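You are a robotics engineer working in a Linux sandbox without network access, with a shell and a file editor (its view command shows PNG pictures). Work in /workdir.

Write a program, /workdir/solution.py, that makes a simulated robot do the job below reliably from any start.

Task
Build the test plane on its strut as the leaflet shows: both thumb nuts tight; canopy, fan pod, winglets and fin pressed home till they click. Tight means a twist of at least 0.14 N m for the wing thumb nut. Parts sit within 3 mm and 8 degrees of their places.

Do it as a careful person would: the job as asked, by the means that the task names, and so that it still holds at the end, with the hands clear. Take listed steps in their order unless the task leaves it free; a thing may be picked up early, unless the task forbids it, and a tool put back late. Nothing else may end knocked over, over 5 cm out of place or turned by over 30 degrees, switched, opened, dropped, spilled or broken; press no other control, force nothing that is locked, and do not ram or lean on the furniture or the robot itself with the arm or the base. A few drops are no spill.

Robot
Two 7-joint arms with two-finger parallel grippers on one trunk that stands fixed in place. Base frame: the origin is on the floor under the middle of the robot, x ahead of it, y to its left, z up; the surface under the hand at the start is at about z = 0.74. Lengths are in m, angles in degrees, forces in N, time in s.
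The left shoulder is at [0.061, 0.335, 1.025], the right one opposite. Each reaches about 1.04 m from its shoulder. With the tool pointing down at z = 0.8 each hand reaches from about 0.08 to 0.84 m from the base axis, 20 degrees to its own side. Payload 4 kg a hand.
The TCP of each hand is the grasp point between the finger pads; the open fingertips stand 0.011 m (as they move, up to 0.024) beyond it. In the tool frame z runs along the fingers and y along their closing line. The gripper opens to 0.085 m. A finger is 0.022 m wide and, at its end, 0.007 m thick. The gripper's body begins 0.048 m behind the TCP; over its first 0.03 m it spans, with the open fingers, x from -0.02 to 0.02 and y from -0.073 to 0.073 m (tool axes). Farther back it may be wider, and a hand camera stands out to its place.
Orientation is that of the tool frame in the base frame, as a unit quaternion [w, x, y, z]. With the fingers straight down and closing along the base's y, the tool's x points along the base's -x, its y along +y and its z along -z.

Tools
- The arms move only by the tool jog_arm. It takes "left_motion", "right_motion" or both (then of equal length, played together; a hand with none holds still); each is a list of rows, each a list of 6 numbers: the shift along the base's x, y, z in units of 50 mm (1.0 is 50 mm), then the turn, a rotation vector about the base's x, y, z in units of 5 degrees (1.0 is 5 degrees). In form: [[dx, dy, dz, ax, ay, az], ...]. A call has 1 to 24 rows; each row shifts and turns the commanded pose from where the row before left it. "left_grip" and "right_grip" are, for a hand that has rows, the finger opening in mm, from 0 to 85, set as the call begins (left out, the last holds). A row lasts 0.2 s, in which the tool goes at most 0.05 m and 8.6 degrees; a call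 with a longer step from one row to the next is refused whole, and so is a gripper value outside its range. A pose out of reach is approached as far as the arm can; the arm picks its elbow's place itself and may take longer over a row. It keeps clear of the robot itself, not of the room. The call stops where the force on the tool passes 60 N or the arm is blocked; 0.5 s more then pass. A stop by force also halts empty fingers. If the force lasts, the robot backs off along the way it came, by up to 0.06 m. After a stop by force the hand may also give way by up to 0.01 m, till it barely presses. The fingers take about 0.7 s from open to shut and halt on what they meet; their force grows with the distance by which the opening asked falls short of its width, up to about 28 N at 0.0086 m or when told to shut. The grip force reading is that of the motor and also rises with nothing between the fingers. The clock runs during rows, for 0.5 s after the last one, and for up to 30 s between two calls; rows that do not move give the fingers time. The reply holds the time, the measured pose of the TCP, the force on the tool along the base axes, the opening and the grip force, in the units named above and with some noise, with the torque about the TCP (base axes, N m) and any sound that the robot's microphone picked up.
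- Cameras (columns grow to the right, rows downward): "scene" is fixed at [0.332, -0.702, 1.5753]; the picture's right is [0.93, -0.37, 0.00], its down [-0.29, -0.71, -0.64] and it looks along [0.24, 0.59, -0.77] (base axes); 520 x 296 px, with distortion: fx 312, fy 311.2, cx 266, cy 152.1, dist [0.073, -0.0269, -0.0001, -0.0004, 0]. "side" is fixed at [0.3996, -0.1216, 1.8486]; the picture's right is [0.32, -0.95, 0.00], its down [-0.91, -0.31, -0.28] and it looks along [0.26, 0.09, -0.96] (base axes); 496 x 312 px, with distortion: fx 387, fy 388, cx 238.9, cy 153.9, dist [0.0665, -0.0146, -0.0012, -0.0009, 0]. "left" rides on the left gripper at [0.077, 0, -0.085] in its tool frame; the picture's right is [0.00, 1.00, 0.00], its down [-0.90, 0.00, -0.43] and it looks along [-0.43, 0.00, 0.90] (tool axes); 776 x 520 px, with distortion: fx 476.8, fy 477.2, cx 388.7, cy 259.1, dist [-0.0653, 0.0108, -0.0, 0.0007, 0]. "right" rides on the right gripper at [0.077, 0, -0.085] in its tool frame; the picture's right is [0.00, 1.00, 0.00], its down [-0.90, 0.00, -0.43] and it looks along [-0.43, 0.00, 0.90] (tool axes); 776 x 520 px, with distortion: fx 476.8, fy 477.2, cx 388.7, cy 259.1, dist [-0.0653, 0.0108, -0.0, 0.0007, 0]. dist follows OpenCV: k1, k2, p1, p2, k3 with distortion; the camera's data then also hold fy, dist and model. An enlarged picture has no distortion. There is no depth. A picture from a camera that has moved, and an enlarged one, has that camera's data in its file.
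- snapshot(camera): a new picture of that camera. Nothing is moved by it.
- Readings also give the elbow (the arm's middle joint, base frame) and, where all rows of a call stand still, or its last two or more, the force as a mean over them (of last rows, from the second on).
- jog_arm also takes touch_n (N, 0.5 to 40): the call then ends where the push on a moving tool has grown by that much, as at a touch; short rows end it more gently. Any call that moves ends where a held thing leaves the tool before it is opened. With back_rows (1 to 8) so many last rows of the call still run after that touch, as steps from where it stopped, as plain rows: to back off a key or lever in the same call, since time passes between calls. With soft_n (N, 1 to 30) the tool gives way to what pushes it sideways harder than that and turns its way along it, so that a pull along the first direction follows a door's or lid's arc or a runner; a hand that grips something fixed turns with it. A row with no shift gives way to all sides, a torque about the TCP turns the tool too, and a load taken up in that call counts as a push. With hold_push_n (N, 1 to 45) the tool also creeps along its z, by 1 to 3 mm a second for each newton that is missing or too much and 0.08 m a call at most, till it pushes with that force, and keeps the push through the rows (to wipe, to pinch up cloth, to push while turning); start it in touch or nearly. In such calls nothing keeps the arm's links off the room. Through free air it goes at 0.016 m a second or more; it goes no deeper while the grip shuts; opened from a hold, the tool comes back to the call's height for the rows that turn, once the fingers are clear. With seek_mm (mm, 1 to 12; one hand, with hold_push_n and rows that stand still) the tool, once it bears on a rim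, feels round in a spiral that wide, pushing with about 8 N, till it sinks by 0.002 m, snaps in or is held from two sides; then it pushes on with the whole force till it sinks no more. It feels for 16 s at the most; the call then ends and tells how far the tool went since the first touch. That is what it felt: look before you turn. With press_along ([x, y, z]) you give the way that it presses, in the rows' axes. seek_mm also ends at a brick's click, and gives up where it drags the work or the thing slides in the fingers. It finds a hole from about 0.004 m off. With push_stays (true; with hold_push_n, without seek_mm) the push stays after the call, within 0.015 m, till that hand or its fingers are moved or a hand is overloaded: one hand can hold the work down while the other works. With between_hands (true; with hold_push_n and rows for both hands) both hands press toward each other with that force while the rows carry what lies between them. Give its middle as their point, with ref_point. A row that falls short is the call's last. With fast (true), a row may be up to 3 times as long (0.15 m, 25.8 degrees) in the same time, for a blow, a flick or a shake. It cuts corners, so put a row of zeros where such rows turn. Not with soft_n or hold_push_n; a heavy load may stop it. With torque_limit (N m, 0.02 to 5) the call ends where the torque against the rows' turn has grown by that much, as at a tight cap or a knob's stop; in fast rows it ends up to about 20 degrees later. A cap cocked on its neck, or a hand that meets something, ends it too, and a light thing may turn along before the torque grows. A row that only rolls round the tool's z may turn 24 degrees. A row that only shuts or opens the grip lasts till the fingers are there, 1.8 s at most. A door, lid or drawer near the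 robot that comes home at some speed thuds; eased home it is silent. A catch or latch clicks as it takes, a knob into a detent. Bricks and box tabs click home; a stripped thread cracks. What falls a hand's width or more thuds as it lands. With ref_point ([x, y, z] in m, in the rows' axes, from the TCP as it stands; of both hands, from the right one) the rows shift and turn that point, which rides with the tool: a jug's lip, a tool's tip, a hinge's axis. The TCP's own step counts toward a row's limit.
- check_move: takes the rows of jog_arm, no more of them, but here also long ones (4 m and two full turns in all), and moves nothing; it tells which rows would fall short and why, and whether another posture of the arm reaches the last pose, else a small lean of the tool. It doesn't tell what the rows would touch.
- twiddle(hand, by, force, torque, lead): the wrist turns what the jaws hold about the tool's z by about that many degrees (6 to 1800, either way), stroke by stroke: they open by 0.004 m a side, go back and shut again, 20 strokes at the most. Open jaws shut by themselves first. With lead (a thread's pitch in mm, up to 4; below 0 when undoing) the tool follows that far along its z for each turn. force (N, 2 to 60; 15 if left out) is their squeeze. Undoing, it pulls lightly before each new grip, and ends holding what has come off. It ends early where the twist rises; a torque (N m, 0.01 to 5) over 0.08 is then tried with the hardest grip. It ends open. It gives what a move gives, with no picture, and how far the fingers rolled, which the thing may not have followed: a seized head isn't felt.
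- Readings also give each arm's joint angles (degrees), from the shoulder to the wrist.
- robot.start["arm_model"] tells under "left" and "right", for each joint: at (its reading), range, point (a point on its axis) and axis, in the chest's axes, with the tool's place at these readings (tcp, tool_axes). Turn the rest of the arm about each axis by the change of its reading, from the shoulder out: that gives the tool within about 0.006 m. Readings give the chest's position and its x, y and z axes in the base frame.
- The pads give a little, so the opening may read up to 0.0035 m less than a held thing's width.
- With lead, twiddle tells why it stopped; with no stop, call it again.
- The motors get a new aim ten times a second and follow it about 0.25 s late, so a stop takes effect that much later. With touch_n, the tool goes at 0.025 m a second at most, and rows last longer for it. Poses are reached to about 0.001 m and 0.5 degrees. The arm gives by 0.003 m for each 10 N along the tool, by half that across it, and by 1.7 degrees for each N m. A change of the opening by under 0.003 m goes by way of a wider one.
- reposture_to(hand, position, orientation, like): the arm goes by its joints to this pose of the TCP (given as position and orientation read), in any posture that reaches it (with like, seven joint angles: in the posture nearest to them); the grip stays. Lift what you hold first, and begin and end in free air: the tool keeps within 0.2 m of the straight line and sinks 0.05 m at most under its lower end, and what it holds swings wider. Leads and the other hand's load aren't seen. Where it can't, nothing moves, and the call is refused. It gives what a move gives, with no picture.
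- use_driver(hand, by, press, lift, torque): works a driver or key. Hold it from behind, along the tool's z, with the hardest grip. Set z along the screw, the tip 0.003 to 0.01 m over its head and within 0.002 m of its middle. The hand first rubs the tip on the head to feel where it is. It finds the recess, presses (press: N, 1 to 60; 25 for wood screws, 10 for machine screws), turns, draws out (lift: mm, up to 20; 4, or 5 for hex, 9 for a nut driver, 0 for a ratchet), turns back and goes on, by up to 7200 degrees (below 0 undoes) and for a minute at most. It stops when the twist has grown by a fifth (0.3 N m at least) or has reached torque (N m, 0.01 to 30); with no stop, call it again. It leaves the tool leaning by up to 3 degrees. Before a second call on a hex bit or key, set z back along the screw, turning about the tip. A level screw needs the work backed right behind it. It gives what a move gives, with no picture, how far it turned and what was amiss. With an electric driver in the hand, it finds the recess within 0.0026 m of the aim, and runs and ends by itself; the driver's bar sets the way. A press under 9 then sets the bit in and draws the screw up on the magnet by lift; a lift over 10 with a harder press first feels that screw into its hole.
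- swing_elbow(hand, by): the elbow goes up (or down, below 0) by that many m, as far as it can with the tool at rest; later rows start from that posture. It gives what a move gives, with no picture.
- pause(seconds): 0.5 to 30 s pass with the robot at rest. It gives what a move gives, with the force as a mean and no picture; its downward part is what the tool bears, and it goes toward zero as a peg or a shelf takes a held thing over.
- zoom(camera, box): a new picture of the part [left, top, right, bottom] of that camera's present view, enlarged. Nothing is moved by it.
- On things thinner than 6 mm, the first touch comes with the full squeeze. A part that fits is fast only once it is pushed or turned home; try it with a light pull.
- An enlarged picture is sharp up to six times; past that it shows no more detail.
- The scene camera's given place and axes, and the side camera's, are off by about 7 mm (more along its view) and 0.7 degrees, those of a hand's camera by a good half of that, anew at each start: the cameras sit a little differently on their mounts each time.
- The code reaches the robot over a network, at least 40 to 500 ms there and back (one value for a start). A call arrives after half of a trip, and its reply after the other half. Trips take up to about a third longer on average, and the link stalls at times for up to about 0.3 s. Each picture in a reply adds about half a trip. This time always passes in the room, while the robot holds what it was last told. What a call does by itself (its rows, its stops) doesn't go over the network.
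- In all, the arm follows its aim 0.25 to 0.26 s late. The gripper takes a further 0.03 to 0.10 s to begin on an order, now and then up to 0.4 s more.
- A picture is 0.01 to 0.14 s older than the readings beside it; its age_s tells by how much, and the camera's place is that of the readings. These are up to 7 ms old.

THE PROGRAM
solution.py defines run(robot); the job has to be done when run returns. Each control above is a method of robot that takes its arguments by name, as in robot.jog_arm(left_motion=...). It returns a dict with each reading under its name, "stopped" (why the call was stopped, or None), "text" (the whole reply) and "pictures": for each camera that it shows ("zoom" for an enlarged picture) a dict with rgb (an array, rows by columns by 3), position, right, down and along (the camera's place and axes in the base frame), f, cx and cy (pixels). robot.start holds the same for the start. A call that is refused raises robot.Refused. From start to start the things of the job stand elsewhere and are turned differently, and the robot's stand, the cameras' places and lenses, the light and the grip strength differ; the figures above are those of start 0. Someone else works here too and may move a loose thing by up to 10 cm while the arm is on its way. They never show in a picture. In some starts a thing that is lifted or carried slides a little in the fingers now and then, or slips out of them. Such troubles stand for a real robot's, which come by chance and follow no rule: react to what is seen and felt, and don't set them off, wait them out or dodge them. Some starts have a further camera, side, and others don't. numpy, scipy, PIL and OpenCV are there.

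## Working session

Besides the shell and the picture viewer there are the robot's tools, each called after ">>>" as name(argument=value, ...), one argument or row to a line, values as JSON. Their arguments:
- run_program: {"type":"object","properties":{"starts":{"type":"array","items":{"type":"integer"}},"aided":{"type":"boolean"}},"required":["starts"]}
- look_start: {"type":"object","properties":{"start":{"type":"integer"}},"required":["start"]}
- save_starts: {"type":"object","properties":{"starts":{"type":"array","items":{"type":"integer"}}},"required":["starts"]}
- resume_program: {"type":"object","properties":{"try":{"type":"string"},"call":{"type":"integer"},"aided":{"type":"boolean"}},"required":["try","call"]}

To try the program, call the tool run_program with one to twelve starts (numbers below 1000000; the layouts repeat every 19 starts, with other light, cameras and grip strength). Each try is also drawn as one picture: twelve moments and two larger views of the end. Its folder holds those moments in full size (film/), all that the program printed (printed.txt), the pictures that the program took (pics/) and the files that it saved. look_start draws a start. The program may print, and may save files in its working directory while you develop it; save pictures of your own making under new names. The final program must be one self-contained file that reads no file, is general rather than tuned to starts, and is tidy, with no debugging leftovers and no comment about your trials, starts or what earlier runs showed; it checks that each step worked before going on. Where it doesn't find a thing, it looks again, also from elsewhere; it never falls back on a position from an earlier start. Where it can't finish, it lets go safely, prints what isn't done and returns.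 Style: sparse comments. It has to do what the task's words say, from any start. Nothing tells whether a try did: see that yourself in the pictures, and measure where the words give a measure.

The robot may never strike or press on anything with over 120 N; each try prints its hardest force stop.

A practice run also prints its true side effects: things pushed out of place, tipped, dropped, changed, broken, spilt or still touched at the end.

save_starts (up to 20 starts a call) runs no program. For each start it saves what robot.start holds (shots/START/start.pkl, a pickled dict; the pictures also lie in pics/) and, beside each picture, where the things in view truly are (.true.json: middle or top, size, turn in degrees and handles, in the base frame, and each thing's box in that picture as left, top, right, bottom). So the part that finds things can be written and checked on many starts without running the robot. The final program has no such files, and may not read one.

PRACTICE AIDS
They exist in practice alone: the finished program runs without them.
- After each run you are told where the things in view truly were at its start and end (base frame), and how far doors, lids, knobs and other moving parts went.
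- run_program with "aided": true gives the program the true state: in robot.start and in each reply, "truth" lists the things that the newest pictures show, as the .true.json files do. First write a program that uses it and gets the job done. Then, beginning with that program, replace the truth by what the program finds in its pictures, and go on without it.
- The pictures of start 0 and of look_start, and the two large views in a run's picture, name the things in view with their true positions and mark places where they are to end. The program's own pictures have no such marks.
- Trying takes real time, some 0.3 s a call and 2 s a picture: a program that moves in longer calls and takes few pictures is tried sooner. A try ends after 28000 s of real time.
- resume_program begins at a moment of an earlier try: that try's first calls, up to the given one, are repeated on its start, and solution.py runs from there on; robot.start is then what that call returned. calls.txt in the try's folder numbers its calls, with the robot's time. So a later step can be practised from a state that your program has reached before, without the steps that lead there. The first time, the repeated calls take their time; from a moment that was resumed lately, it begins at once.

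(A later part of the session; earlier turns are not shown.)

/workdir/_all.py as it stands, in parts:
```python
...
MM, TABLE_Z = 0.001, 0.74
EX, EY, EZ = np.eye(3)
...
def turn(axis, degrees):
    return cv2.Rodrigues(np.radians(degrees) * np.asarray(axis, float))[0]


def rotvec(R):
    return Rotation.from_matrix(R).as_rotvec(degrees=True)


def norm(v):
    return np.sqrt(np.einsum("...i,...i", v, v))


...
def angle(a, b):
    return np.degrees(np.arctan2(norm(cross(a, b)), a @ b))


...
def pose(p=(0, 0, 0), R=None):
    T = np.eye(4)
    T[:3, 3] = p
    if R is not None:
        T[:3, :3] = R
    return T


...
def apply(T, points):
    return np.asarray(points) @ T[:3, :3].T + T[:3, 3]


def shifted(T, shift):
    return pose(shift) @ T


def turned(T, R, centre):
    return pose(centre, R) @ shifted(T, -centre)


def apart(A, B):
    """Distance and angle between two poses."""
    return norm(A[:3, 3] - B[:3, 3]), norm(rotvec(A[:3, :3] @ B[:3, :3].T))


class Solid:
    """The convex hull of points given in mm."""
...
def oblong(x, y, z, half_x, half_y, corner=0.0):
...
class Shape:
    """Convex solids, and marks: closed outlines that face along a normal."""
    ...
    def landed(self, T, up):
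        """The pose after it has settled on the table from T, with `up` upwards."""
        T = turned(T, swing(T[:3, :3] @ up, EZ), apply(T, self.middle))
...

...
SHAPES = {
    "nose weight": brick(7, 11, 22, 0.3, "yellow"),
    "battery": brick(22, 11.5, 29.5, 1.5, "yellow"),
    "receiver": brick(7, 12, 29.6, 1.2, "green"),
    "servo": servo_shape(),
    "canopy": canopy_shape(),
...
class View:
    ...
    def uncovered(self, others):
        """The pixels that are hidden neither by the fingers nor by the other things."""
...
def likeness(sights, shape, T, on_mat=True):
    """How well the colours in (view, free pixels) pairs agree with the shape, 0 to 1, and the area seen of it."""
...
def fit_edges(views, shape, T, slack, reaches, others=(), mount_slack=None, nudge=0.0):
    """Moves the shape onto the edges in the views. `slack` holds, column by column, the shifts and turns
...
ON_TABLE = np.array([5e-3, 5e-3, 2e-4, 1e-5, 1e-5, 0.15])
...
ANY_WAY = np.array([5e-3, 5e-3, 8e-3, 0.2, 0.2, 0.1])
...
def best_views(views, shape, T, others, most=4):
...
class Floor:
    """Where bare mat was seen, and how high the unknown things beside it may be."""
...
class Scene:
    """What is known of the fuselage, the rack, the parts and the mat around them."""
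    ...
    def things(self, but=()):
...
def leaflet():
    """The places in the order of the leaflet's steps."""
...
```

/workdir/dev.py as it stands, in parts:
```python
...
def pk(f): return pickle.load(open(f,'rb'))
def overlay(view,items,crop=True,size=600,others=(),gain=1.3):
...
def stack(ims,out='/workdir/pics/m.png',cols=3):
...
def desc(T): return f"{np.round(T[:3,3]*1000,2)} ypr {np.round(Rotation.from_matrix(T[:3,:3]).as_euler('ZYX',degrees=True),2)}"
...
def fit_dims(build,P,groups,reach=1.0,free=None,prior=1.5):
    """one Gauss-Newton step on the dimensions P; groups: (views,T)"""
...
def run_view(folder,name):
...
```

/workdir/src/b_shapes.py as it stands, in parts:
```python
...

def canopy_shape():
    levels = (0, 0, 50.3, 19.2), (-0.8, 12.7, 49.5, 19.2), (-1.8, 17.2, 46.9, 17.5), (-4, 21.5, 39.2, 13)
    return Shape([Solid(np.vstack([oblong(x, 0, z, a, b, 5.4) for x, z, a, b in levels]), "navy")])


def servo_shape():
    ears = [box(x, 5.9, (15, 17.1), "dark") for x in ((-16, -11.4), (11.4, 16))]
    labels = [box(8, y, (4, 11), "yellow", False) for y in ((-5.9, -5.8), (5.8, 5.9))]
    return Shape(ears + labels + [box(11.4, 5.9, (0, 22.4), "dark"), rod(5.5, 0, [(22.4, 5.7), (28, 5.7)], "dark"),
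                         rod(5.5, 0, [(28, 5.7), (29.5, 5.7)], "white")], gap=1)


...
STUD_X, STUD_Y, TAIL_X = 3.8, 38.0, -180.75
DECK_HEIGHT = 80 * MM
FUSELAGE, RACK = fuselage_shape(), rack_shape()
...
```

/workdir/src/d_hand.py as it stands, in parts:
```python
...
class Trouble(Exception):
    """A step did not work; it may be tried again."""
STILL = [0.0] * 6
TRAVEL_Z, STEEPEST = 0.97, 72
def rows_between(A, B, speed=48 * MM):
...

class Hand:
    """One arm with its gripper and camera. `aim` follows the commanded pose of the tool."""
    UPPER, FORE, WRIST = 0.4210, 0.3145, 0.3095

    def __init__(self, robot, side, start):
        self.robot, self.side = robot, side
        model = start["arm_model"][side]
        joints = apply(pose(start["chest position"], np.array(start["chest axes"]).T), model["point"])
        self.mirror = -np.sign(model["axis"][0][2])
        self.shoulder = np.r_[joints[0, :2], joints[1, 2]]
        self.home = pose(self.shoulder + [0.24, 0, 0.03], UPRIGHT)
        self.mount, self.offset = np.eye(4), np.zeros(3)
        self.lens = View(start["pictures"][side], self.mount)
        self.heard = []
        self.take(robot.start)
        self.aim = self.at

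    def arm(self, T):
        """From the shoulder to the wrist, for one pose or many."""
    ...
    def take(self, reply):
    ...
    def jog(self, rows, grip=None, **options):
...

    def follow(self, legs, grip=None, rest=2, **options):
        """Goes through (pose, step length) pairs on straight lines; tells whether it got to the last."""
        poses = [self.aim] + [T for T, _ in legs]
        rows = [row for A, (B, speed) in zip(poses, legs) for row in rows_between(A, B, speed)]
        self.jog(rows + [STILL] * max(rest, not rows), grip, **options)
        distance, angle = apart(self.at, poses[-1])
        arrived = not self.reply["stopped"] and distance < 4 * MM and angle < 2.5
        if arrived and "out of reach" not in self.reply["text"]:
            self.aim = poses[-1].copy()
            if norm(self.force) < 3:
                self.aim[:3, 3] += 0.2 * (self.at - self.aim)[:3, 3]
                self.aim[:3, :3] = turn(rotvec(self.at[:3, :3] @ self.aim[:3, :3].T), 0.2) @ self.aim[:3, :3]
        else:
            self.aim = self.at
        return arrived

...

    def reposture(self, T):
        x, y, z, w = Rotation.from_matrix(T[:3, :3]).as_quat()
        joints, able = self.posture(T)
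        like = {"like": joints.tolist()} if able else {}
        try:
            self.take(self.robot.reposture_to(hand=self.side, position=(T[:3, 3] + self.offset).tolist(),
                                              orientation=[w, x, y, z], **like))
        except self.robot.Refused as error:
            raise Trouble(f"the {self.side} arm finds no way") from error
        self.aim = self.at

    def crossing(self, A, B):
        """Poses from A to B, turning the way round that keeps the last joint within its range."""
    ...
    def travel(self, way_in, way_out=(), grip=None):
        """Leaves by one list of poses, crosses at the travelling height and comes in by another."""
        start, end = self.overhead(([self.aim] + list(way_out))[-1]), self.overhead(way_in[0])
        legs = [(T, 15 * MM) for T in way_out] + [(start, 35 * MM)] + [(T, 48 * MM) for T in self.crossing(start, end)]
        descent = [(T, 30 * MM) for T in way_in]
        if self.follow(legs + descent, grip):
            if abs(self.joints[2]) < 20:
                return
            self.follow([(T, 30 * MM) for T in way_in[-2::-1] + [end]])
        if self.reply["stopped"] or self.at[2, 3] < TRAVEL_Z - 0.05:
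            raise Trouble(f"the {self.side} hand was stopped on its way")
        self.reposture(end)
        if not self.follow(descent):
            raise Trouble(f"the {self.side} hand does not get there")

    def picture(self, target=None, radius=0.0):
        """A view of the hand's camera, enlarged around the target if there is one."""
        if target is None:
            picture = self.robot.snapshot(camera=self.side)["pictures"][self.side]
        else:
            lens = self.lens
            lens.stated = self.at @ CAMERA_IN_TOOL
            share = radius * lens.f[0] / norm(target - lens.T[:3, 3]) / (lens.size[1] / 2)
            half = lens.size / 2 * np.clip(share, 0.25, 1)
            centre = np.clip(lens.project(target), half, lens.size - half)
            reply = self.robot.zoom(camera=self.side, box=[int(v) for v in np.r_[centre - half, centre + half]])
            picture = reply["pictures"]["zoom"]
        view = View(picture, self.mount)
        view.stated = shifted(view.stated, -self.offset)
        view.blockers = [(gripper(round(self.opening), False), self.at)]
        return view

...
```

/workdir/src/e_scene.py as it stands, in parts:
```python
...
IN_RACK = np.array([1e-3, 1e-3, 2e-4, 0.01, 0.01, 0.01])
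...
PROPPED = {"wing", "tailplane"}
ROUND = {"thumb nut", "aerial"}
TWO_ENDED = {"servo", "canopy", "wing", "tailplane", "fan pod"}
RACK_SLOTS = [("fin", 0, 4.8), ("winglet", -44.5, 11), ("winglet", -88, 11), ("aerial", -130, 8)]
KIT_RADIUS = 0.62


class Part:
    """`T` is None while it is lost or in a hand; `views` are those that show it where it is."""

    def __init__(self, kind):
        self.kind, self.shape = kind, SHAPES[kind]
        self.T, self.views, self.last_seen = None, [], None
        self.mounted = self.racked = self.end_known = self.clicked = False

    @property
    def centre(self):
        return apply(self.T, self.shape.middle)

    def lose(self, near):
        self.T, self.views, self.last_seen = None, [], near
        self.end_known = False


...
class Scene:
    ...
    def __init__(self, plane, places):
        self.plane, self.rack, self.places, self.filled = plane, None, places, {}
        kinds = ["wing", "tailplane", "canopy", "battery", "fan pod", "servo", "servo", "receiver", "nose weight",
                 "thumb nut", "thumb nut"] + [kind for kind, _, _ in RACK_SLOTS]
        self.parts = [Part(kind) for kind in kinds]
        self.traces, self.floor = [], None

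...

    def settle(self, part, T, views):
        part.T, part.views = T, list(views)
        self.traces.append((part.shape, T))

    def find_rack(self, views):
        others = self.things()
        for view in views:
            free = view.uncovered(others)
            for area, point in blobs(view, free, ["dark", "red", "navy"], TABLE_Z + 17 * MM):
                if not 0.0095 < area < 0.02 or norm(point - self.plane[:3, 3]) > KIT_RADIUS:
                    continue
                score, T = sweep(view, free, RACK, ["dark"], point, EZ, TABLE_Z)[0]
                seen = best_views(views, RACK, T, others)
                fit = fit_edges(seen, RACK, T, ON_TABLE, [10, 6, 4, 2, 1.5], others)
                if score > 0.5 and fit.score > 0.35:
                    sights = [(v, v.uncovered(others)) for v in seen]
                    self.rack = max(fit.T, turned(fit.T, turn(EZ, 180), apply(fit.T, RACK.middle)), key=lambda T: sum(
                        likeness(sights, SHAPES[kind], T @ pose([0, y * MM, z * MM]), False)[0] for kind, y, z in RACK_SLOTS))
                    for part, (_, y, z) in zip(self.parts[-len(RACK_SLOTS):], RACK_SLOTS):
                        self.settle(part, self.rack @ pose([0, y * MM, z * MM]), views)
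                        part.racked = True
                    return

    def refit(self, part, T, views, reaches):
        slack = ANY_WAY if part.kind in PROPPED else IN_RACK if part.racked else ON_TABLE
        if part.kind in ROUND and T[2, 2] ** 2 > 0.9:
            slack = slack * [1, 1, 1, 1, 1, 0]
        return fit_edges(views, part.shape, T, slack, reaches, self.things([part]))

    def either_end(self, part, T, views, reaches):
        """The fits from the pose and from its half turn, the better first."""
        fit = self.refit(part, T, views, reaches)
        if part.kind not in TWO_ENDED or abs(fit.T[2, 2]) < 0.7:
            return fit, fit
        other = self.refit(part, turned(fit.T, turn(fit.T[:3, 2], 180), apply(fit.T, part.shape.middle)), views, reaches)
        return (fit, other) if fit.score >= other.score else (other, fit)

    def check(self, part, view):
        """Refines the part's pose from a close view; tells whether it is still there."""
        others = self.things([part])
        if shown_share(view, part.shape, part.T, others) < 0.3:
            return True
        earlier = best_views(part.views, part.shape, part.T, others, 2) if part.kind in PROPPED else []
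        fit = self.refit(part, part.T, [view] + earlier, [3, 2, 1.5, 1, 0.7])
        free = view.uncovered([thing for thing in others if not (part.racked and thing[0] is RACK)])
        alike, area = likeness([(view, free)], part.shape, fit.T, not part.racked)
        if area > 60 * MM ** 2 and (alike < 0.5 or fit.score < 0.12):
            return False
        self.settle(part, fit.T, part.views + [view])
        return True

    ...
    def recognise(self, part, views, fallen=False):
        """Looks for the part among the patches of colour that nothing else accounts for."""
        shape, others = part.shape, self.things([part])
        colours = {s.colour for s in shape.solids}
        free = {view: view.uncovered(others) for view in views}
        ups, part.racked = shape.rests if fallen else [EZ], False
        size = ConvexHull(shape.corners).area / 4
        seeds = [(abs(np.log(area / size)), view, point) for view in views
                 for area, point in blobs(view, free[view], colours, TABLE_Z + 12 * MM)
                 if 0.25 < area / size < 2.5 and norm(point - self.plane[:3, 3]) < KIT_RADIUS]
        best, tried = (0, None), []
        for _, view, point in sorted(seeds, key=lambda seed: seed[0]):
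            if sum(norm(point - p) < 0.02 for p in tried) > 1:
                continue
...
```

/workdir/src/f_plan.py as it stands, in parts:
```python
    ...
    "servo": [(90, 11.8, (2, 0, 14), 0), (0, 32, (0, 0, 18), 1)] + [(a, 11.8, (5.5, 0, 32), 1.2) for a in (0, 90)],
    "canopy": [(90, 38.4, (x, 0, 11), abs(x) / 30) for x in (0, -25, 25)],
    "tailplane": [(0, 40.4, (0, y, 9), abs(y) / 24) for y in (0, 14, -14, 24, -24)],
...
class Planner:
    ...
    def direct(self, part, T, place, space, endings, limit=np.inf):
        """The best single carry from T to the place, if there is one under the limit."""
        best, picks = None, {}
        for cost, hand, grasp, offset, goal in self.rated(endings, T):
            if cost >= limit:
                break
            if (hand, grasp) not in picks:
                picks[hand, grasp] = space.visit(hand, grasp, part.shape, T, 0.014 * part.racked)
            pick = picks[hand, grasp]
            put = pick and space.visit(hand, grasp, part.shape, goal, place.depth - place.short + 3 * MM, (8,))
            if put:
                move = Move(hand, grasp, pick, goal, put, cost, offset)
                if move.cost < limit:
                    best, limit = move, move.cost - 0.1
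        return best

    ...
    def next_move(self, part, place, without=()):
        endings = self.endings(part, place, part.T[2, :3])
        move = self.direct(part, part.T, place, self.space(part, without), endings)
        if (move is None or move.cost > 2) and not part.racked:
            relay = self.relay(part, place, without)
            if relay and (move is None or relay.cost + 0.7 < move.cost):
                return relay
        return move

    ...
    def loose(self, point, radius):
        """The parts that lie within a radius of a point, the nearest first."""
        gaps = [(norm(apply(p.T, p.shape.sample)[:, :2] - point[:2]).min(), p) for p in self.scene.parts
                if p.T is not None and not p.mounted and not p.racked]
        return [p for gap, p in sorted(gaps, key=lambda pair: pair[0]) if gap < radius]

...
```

View /workdir/pics/m.png

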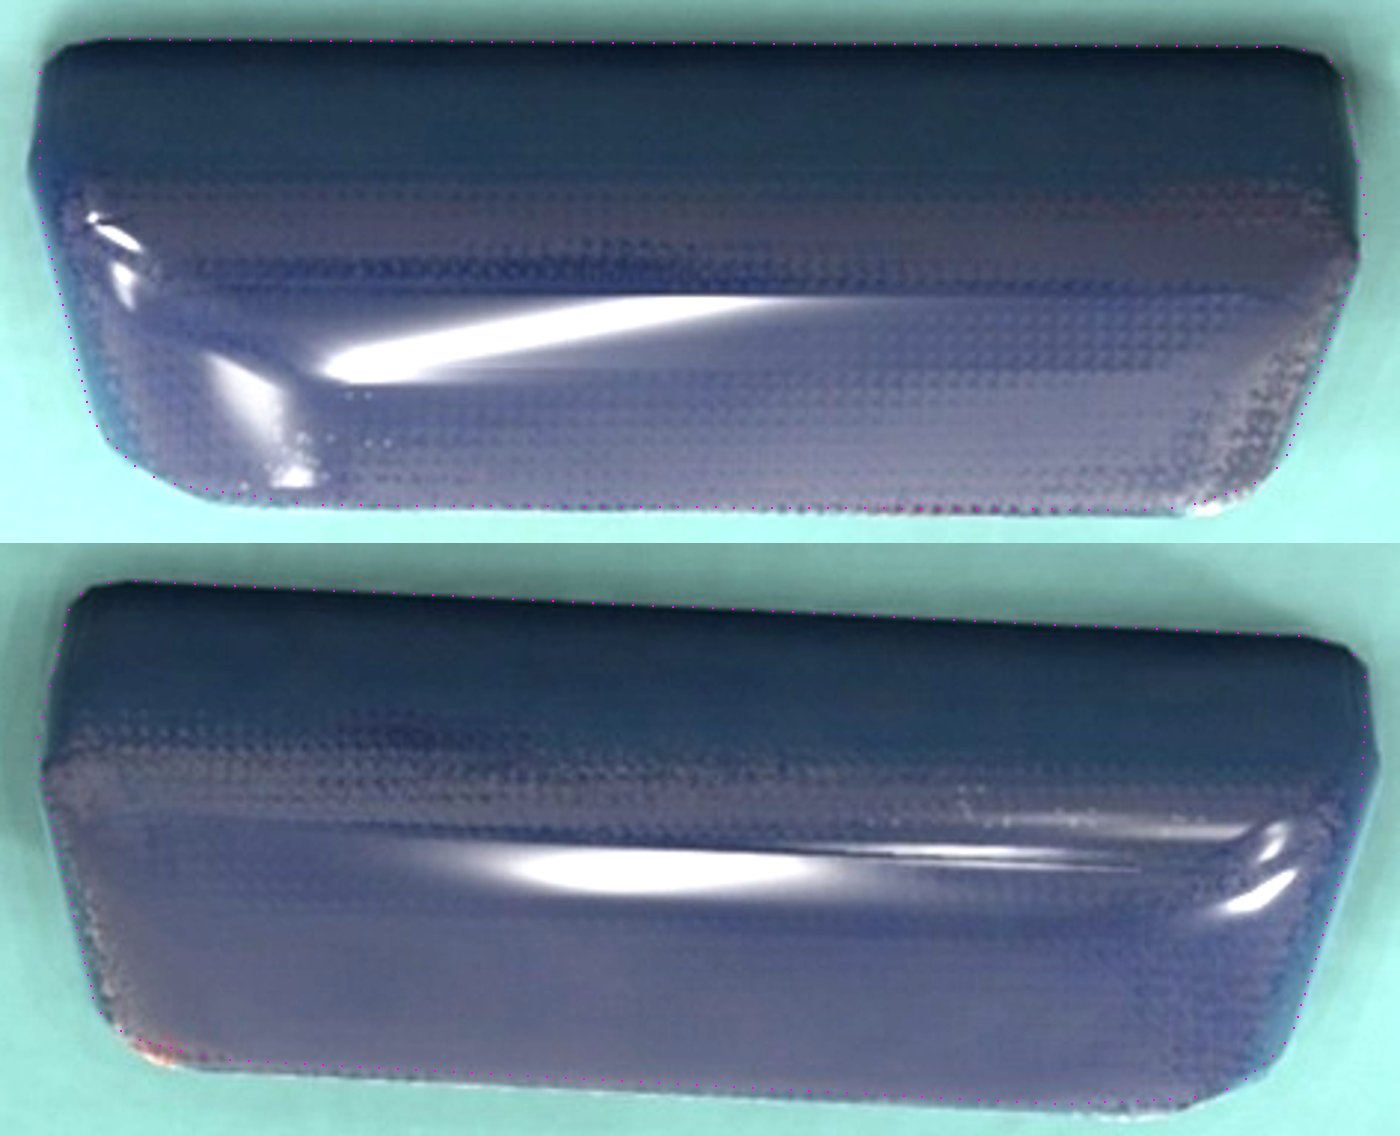

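```bash
cd /workdir; cat > k2.py <<'E'
from dev import *
C=SHAPES['canopy']
F=pk('runs/020_start3/fits.pk')
seen=set(); G=[]
for n,k,T0,T,who in F:
    if k!='canopy' or n in seen or who in('in_hand',): continue
    seen.add(n); v=run_view('020_start3',n)
    if T[0,0]>0 and who!='verify': T=turned(T,turn(EZ,180),apply(T,C.middle))
    if who!='verify': G.append([[v],T,np.array([1e-3,1e-3,1e-4,1e-5,1e-5,.01])])
def build(a,b,c,xf,zf,xr,zr,tf,tr,zt,bt,ct,mf,mzf,bm):
    rings=[oblong(0,0,0,a,b,c)]
    sh=oblong((xf-xr)/2,0,0,(xf+xr)/2,b,c); sh[:,2]=np.where(sh[:,0]>0,zf,zr); rings.append(sh)
    rings.append(oblong((tf-tr)/2,0,zt,(tf+tr)/2,bt,ct))
    m=oblong(0,0,mzf,mf,bm,c); rings.append(m[m[:,0]>0])
    return Shape([Solid(np.vstack(rings),'navy')],gap=0.7)
P=dict(a=50.3,b=19.2,c=5.4,xf=50,zf=10.5,xr=50,zr=16,tf=35.2,tr=43.2,zt=21.5,bt=13,ct=5.4,mf=45.5,mzf=17,bm=17)
for it,reach in enumerate([2,2,1.5,1.5,1,1,1,.7,.7,.7]):
    S=build(**P); sc=[]
    for g in G:
        f=fit_edges(g[0],S,g[1],g[2],[reach,reach]); g[1]=f.T; sc.append(f.score)
    P=fit_dims(build,P,G,reach,prior=0.7); print(np.round(np.mean(sc),3),P if it%3==0 else '')
S=build(**P)
for g in G:
    v=g[0][0]; T=g[1]
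    print(v.name,[round(fit_edges([v],S,turned(T,turn(EZ,fl),apply(T,S.middle)),ON_TABLE,[2,1.5,1,.7]).score,2) for fl in(0,180)])
stack([overlay(g[0][0],[(S,g[1])],size=800,gain=1.6) for g in G if g[0][0].name in('v117','v133','v136','v159')],cols=2)
E
python3 k2.py
```

```text
0.631 {'a': 50.39, 'b': 18.97, 'c': 5.17, 'xf': 49.4, 'zf': 10.75, 'xr': 49.16, 'zr': 16.49, 'tf': 36.1, 'tr': 43.65, 'zt': 20.55, 'bt': 15.88, 'ct': 4.25, 'mf': 45.42, 'mzf': 17.89, 'bm': 17.63}
0.909 
0.841 
0.846 {'a': 50.45, 'b': 18.91, 'c': 5.6, 'xf': 50.1, 'zf': 8.74, 'xr': 49.53, 'zr': 15.73, 'tf': 38.01, 'tr': 44.21, 'zt': 20.44, 'bt': 16.14, 'ct': 3.3, 'mf': 46.66, 'mzf': 16.49, 'bm': 18.29}
0.877 
0.901 
0.906 {'a': 50.4, 'b': 18.81, 'c': 5.61, 'xf': 50.35, 'zf': 7.98, 'xr': 49.5, 'zr': 15.82, 'tf': 39.8, 'tr': 44.39, 'zt': 20.4, 'bt': 16.29, 'ct': 3.76, 'mf': 47.12, 'mzf': 16.0, 'bm': 18.35}
0.911 
0.912 
0.912 {'a': 50.4, 'b': 18.77, 'c': 5.64, 'xf': 50.37, 'zf': 7.95, 'xr': 49.47, 'zr': 15.93, 'tf': 40.56, 'tr': 44.69, 'zt': 20.42, 'bt': 16.32, 'ct': 4.38, 'mf': 47.39, 'mzf': 15.55, 'bm': 18.38}
v117 [np.float64(0.92), np.float64(0.78)]
v120 [np.float64(0.92), np.float64(0.78)]
v125 [np.float64(0.92), np.float64(0.79)]
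v130 [np.float64(0.93), np.float64(0.8)]
v133 [np.float64(0.91), np.float64(0.77)]
v136 [np.float64(0.92), np.float64(0.77)]
v144 [np.float64(0.92), np.float64(0.79)]
v147 [np.float64(0.93), np.float64(0.8)]
v150 [np.float64(0.92), np.float64(0.78)]
v153 [np.float64(0.92), np.float64(0.77)]
v159 [np.float64(0.85), np.float64(0.79)]
```

View /workdir/pics/m.png

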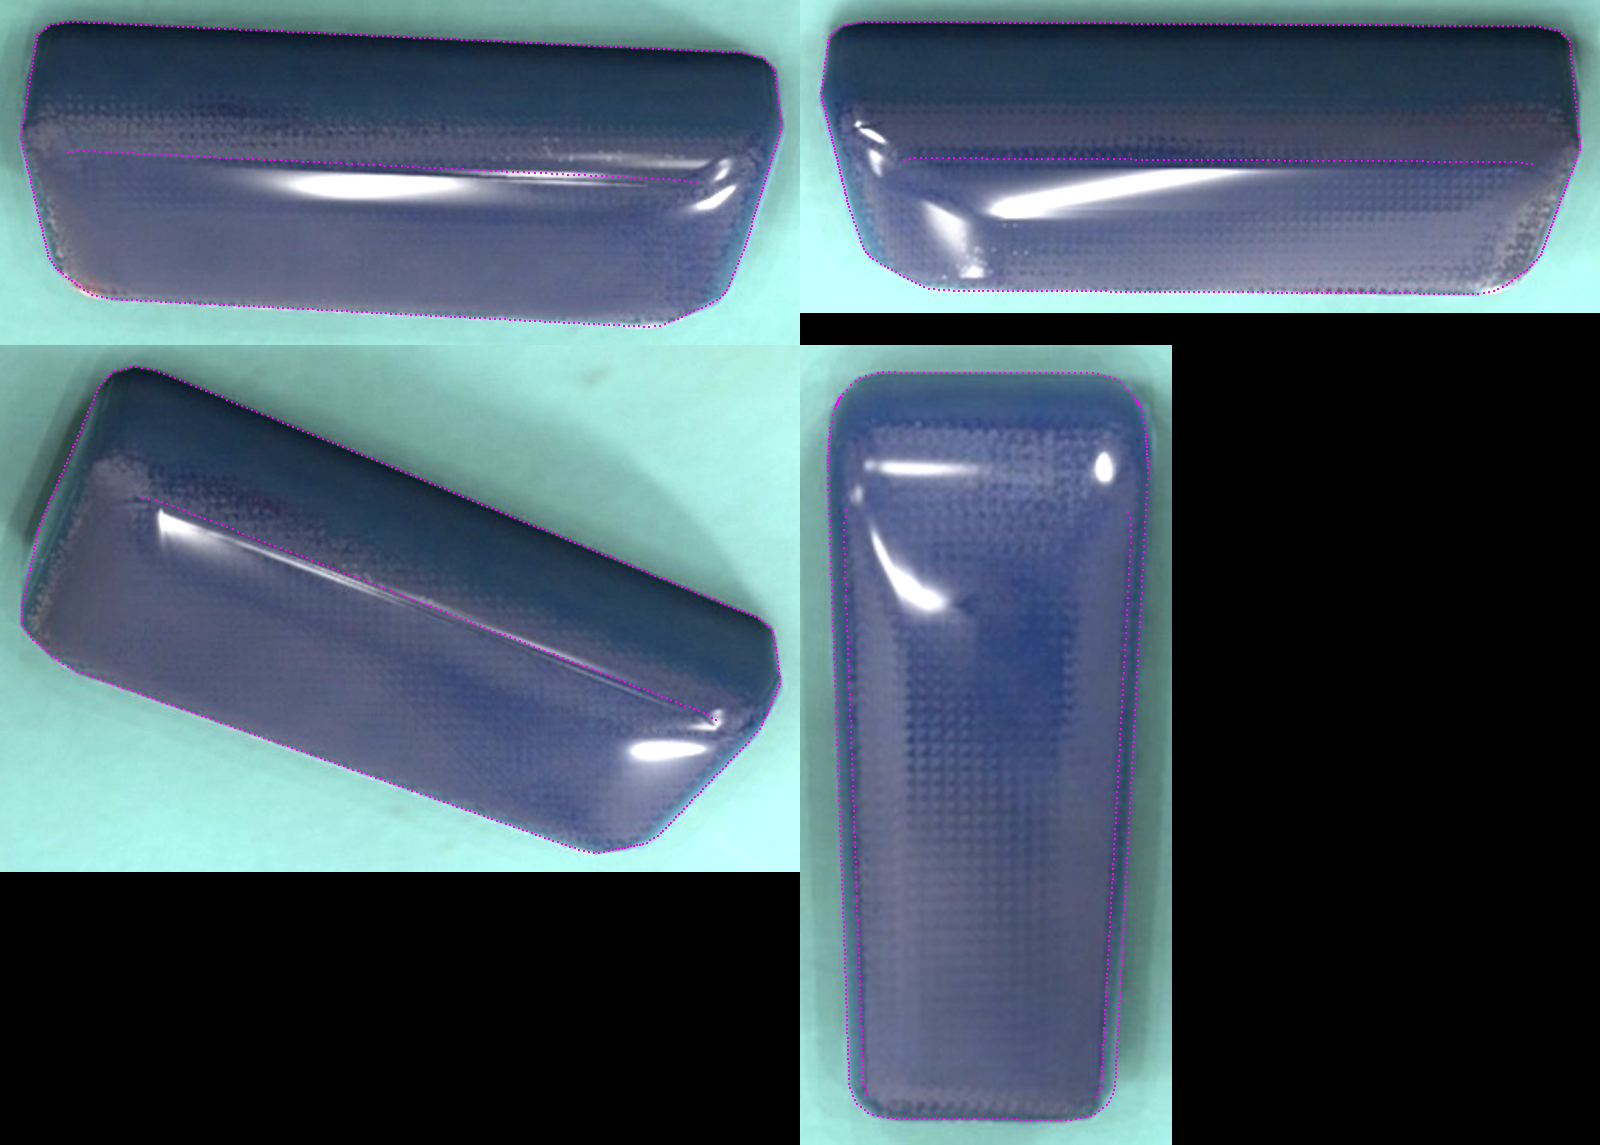

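```bash
cd /workdir; python3 - <<'E'
s=open('src/b_shapes.py').read()
a=s.index("def canopy_shape"); b=s.index("def servo_shape")
s=s[:a]+'''def canopy_shape():
    front = (0, 50.4, 18.8), (8, 50.4, 18.8), (15.5, 47.4, 18.4), (20.4, 40.6, 16.3), (23, 30, 7)
    rear = (0, 50.4, 18.8), (16, 49.5, 18.8), (20.4, 44.7, 16.3), (23, 37, 7)
    levels = [oblong(s * x / 2, 0, z, x / 2, y, 5.4) for s, end in ((1, front), (-1, rear)) for z, x, y in end]
    return Shape([Solid(np.vstack(levels), "navy")])


'''+s[b:]
open('src/b_shapes.py','w').write(s)
E
cat >> dev.py <<'E'
def survey_of(folder):
    st=pk(sorted(glob.glob(f'/workdir/runs/{folder}/state*.pk'))[0]); first=int(sorted(glob.glob(f'/workdir/runs/{folder}/state*.pk'))[0][-6:-3]); V=[]
    for f in sorted(glob.glob(f'/workdir/runs/{folder}/v*.pk')):
        n=f.split('/')[-1][:-3]
        if int(n[1:])<=first:
            v=run_view(folder,n); m,o,_=st['hands'][pk(f)['side']=='right']; v.mount=m; v.stated=shifted(v.stated,-o); V.append(v)
    return st,V
def scene_of(st):
    sc=Scene(st['plane'],leaflet()); sc.rack=st['rack']
    sc.floor=Floor([],[]); sc.floor.bare=st['floor'][0]; sc.floor.top=np.where(st['floor'][1]<0.745,TABLE_Z,st['floor'][1].astype(float))
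    for p,x in zip(sc.parts,st['parts']): p.__dict__.update(x)
    sc.filled={sc.places[i]:sc.parts[j] for i,j in st['filled'].items()}; return sc
E
cat > k3.py <<'E'
from dev import *
st,V=survey_of('020_start3'); sc=scene_of(st); p=sc.parts[1]; S=p.shape
seen=best_views(V,S,p.T,sc.things([p])); print([v.name for v in seen])
R=[6,4,3,2,1.5,1]
a=fit_edges(seen,S,p.T,ANY_WAY,R,sc.things([p])); b=fit_edges(seen,S,S.landed(p.T,EZ),ON_TABLE,R,sc.things([p])); c=fit_edges(seen,S,b.T,ANY_WAY,R[3:],sc.things([p]))
for f in a,b,c: print(desc(f.T),f.score,f.count)
stack([overlay(v,[(S,f.T)],size=400) for f in(a,b) for v in seen],cols=len(seen))
E
python3 k3.py; cat h4.py
```

```text
['v030', 'v004', 'v028']
[533.04 374.06 745.  ] ypr [120.2  -16.84   1.3 ] 0.5980787461579986 723
[532.38 374.7  740.15] ypr [121.02  -0.     0.  ] 0.39634443069033004 900
[533.47 373.45 746.4 ] ypr [120.45  -9.33   0.62] 0.6314065023989289 830
from dev import *
import _all
_all.DEBUG=len(sys.argv)>2; _all.desc=desc
for s in map(int,sys.argv[1].split(',')):
    V=load_views(f'runs/018_start{s}'); parts,F=true_things(s); t=time.time()
    T=find_fuselage([V['left_top0'],V['right_top0']])
    fits=[calibrate([v for n,v in V.items() if n.startswith(side)],T) for side in('left','right')]
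    sc=Scene(fits[0].T); views=list(V.values())
    sc.find_rack(views); print(s,'rack',sc.rack is not None and desc(sc.rack),round(time.time()-t,1))
    for p in sc.parts:
        t=time.time()
        if p.T is None: sc.recognise(p,views)
        if p.T is None: print(' ',p.kind,'MISSING'); continue
        c=[(norm(apply(T,p.shape.middle)-p.centre),T,tl) for n,T,tl in parts if n==p.kind]; _,T,tl=min(c,key=lambda x:x[0])
        print(' ',p.kind,np.round((p.centre-apply(T,p.shape.middle))*1000,1),'yaw',round((heading(p.T[:3,0])-heading(T[:3,0])+180)%360-180,1),'tilt',round(angle(p.T[:3,2],EZ),1),tl,round(time.time()-t,1))
```

View /workdir/pics/m.png

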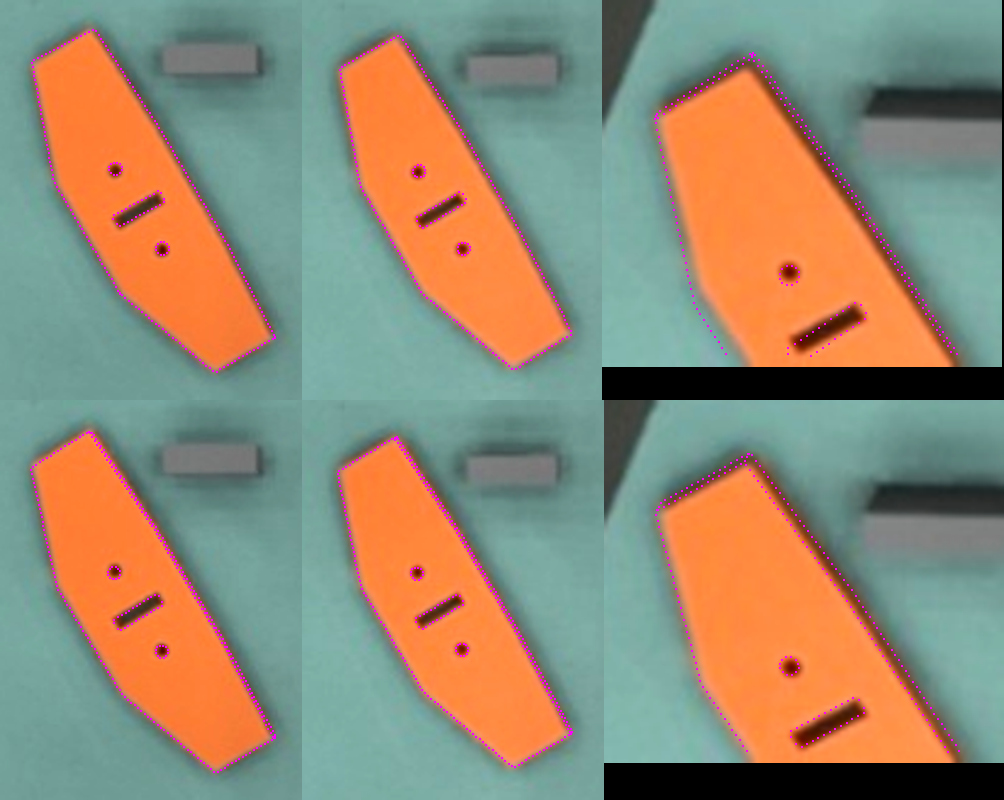

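```bash
cd /workdir; cp -r src old/src_020; python3 - <<'E'
s=open('src/d_hand.py').read()
a=s.index("    def follow(self"); b=s.index("    def reposture(self")
s=s[:a]+'''    def follow(self, legs, grip=None, rest=1, **options):
        """Goes through (pose, step length) pairs on straight lines; tells whether it got to the last."""
        poses = [self.aim] + [T for T, _ in legs]
        rows = [row for A, (B, speed) in zip(poses, legs) for row in rows_between(A, B, speed)]
        self.jog(rows + [STILL] * max(rest, not rows), grip, **options)
        distance, turning = apart(self.at, poses[-1])
        if "on the row's line" in self.reply["text"]:
            self.aim = pose(nearest_on([T[:3, 3] for T in poses], self.at[:3, 3]), self.at[:3, :3])
        elif self.reply["stopped"] or "out of reach" in self.reply["text"]:
            self.aim, self.aim_known = self.at, False
        else:
            self.aim = poses[-1].copy()
            if norm(self.force) < 3:
                self.aim[:3, :3] = turn(rotvec(self.at[:3, :3] @ self.aim[:3, :3].T), 0.3) @ self.aim[:3, :3]
        return not self.reply["stopped"] and distance < 7 * MM and turning < 2.5

    def line(self, T, speed=25 * MM, **options):
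        return self.follow([(T, speed)], **options)

    def home_in(self, T, tolerance):
        """Every move ends a little off its aim, so tiny ones follow until one ends close enough."""
        for _ in range(4):
            if apart(self.at, T)[0] > tolerance:
                self.follow([(shifted(T, 0.3 * MM * EZ), 2 * MM), (T, 2 * MM)], rest=0)

    def grip(self, opening):
        self.jog([STILL], opening)

    def push(self, direction, force, **options):
        self.jog([STILL] * 6, hold_push_n=force, press_along=direction.tolist(), **options)
        self.aim, self.aim_known = self.at, False

    def roll(self, degrees, grip, **options):
        """Sets the fingers, then turns the tool about its own axis; tells whether it got all the way."""
        n = int(abs(degrees) / 23) + 1
        self.jog([STILL] * 2 + [STILL[:3] + (self.aim[:3, 2] * degrees / n / 5).tolist()] * n, grip, **options)
        self.aim = self.at if self.reply["stopped"] else self.aim @ pose(R=turn(EZ, degrees))
        return not self.reply["stopped"]

    def twist(self, torque):
        """Gives what is between the fingers up to a quarter turn; tells whether it met the torque."""
        reply = self.take(self.robot.twiddle(hand=self.side, by=90, lead=THREAD_PITCH / MM, torque=torque))
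        self.aim, self.aim_known = self.at, False
        return "torque asked" in reply["text"]

'''+s[b:]
s=s.replace('''            raise Trouble(f"the {self.side} arm finds no way") from error
        self.aim = self.at
''','''            raise Trouble(f"the {self.side} arm finds no way") from error
        self.aim_known = not self.reply["stopped"]
        self.aim = T if self.aim_known else self.at
''')
a=s.index("        descent = [(T, 30"); b=s.index("    def picture(self")
s=s[:a]+'''        arrived = self.follow(legs, grip, rest=0)
        if self.reply["stopped"] or self.at[2, 3] < TRAVEL_Z - 0.05:
            raise Trouble(f"the {self.side} hand was stopped on its way")
        if not (arrived and self.aim_known and abs(self.joints[2]) < 18):
            self.reposture(end)
        if apart(end, way_in[-1])[0] > 0.1 * MM and not self.follow([(T, 30 * MM) for T in way_in]):
            raise Trouble(f"the {self.side} hand does not get there")

'''+s[b:]
s=s.replace('''        self.aim = self.at

    def arm(self''','''        self.aim, self.aim_known = self.at, False

    def arm(self''')
s=s.replace('''class Hand:
''','''def nearest_on(path, point):
    spots = [a + (b - a) * np.clip((point - a) @ (b - a) / (norm(b - a) ** 2 + 1e-12), 0, 1) for a, b in zip(path, path[1:])]
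    return min(spots, key=lambda spot: norm(spot - point))


class Hand:
''')
open('src/d_hand.py','w').write(s)

s=open('src/b_shapes.py').read()
s=s.replace("DECK_HEIGHT = 80 * MM","DECK_HEIGHT, THREAD_PITCH = 80 * MM, 0.8 * MM")
open('src/b_shapes.py','w').write(s)

s=open('src/e_scene.py').read()
s=s.replace('''    """`T` is None while it is lost or in a hand; `views` are those that show it where it is."""''',
'''    """`T` is None while it is lost or in a hand; `views` show it where it is; `depth` is how far it is in a slot."""''')
s=s.replace('''        self.T, self.views, self.last_seen = None, [], None
        self.mounted = self.racked = self.end_known = self.clicked = False
''','''        self.mounted = False
        self.lose(None)
''')
s=s.replace('''        self.T, self.views, self.last_seen = None, [], near
        self.end_known = False
''','''        self.T, self.views, self.last_seen, self.depth, self.studied = None, [], near, 0.0, False
''')
s=s.replace('''RACK_SLOTS = [("fin", 0, 4.8), ("winglet", -44.5, 11), ("winglet", -88, 11), ("aerial", -130, 8)]
KIT_RADIUS = 0.62
''','''RACK_SLOTS = [(kind, pose([0, y * MM, z * MM]))
              for kind, y, z in (("fin", 0, 4.8), ("winglet", -44.5, 11), ("winglet", -88, 11), ("aerial", -130, 8))]
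RACK_DEPTH, KIT_RADIUS = 14 * MM, 0.62
''')
s=s.replace("[kind for kind, _, _ in RACK_SLOTS]","[kind for kind, _ in RACK_SLOTS]")
s=s.replace('''    def settle(self, part, T, views):
        part.T, part.views = T, list(views)
''','''    def settle(self, part, T, views, depth=0.0):
        part.T, part.views, part.depth = T, list(views), depth
''')
a=s.index("                    self.rack = max(fit.T"); b=s.index("    def either_end")
s=s[:a]+'''                    self.rack = max(fit.T, turned(fit.T, turn(EZ, 180), apply(fit.T, RACK.middle)), key=lambda T: sum(
                        likeness(sights, SHAPES[kind], T @ slot, False)[0] for kind, slot in RACK_SLOTS))
                    return

    def find_racked(self, part, views):
        """Looks for the part in the slots of its kind that no other part fills."""
        others = self.things([part])
        for T in [self.rack @ slot for kind, slot in RACK_SLOTS if kind == part.kind and self.rack is not None]:
            seen = best_views(views, part.shape, T, others, 2)
            alike = likeness([(v, v.uncovered([t for t in others if t[0] is not RACK])) for v in seen], part.shape, T, False)[0]
            if alike > 0.4 and all(norm(P[:3, 3] - T[:3, 3]) > 0.02 for shape, P in others if shape is part.shape):
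                return self.settle(part, T, views, RACK_DEPTH)

    def refit(self, part, T, views, reaches):
        others = self.things([part])
        if part.kind in PROPPED and not part.depth:
            fit = fit_edges(views, part.shape, T, ANY_WAY, reaches, others)
            if angle(fit.T[:3, 2], EZ) > 6 or fit.T[2, 3] > TABLE_Z + 5 * MM:
                return fit
            T, reaches = part.shape.landed(fit.T, EZ), reaches[-4:]
        slack = (IN_RACK if part.depth else ON_TABLE) * np.r_[[1] * 5, part.kind not in ROUND or T[2, 2] ** 2 < 0.9]
        return fit_edges(views, part.shape, T, slack, reaches, others)

'''+s[b:]
s=s.replace("if not (part.racked and thing[0] is RACK)])","if not (part.depth and thing[0] in (RACK, FUSELAGE))])")
s=s.replace("fit.T, not part.racked)","fit.T, not part.depth)")
s=s.replace("self.settle(part, fit.T, part.views + [view])","self.settle(part, fit.T, part.views + [view], part.depth)")
s=s.replace("ups, part.racked = shape.rests if fallen else [EZ], False","ups = shape.rests if fallen else [EZ]")
open('src/e_scene.py','w').write(s)

s=open('src/f_plan.py').read()
s=s.replace("0.014 * part.racked","part.depth").replace("and not part.racked:","and not part.depth:").replace("and not p.racked]","and not p.depth]")
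s=s.replace('"canopy": [(90, 38.4,','"canopy": [(90, 38,')
open('src/f_plan.py','w').write(s)
E
grep -n "racked\|end_known" src/[a-f]*.py sim_plan.py dbg_plan.py; cat sim_plan.py
```

```text
src/e_scene.py:166:    def find_racked(self, part, views):
sim_plan.py:15:    for p,(_,y,z) in zip(sc.parts[-4:],RACK_SLOTS): p.T=sc.rack@pose([0,y*MM,z*MM]); p.racked=True
from dev import *
class FakeRobot:
    def __init__(s,start): s.start=start
def fake_floor(F):
    fl=Floor([],[]); P=apply(inv(F),fl.points)/MM; x,y=P[...,0],P[...,1]
    mat=(np.abs(y)<405)&(x<580)&(x>-900)
    taken=~mat|((np.abs(x)<205)&(y<-200))
    for cx,cy,a,b in((268,87,24,7),(268,-87,24,7),(359,41,17,5),(359,-41,17,5)): taken|=(np.abs(x-cx)<a)&(np.abs(y-cy)<b)
    taken|=(x<-645)&(np.abs(y)<120)
    fl.bare=~taken&(fl.points[...,0]>0.3); fl.raise_over(taken); return fl
def world(s):
    parts,F=true_things(s); st=pk(f'shots/{s}/start.pkl'); robot=FakeRobot(st)
    hands=[Hand(robot,side,st) for side in('left','right')]
    sc=Scene(F,leaflet()); sc.floor=fake_floor(F); sc.rack=F@pose([-0.276,0.04,-0.08])
    for p,(_,y,z) in zip(sc.parts[-4:],RACK_SLOTS): p.T=sc.rack@pose([0,y*MM,z*MM]); p.racked=True
    if s==5: parts.append(('thumb nut',pose([0.718,0.188,0.74]),0))
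    for n,T,tl in parts:
        p=[p for p in sc.parts if p.kind==n and p.T is None]
        if not p: continue
        if tl>0:
            T=turned(T,turn(T[:3,1],tl*{(2,'tailplane'):-1}.get((s,n),1)),apply(T,p[0].shape.middle)); T=shifted(T,EZ*max(0,0.74-apply(T,p[0].shape.corners)[:,2].min()))
        else: T=shifted(T,EZ*((0.74 if T[2,3]<0.748 else 0.754)-T[2,3]))
        p[0].T=T
    return sc,hands
def tell(m,part): 
    t=lambda w:f"{angle(w.poses[0][:3,2],-EZ):.0f}"
    return f"{m.hand.side[0]}{'' if m.offset is not None else '>relay'} w{m.grasp.width:.0f} {t(m.pick[0])}/{t(m.put[0])}"+(f" roll{angle(m.offset[:3,2],EZ):.0f}" if m.offset is not None and m.offset[2,2]<0.9999 else '')+f" c{m.cost:.1f}"+('*' if len(m.pick[1].poses)>2 else '')
def play(sc,hands):
    pl=Planner(sc,hands); out=[]
    for place in sc.places:
        for k in range(6):
            c=pl.choose(place)
            if not c: out.append(place.kind.upper()+' FAIL'); break
            p,m=c
            if m.cost>1.5 or m.offset is None: out.append(p.kind+' '+tell(m,p)+('' if m.grasp.square else ' skew'))
            p.T=m.landing
            if m.offset is not None: break
        if not c or m.offset is None: p=[p for p in sc.parts if p.kind==place.kind and not p.mounted][0]
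        p.T=sc.seat(place); p.mounted=True; sc.filled[place]=p
    return ' | '.join(out)
if __name__=='__main__':
  for s in map(int,sys.argv[1].split(',')) if len(sys.argv)>1 else range(19):
    t0=time.time(); out=play(*world(s)); print(s,f'{time.time()-t0:.0f}s',out,flush=True)
```

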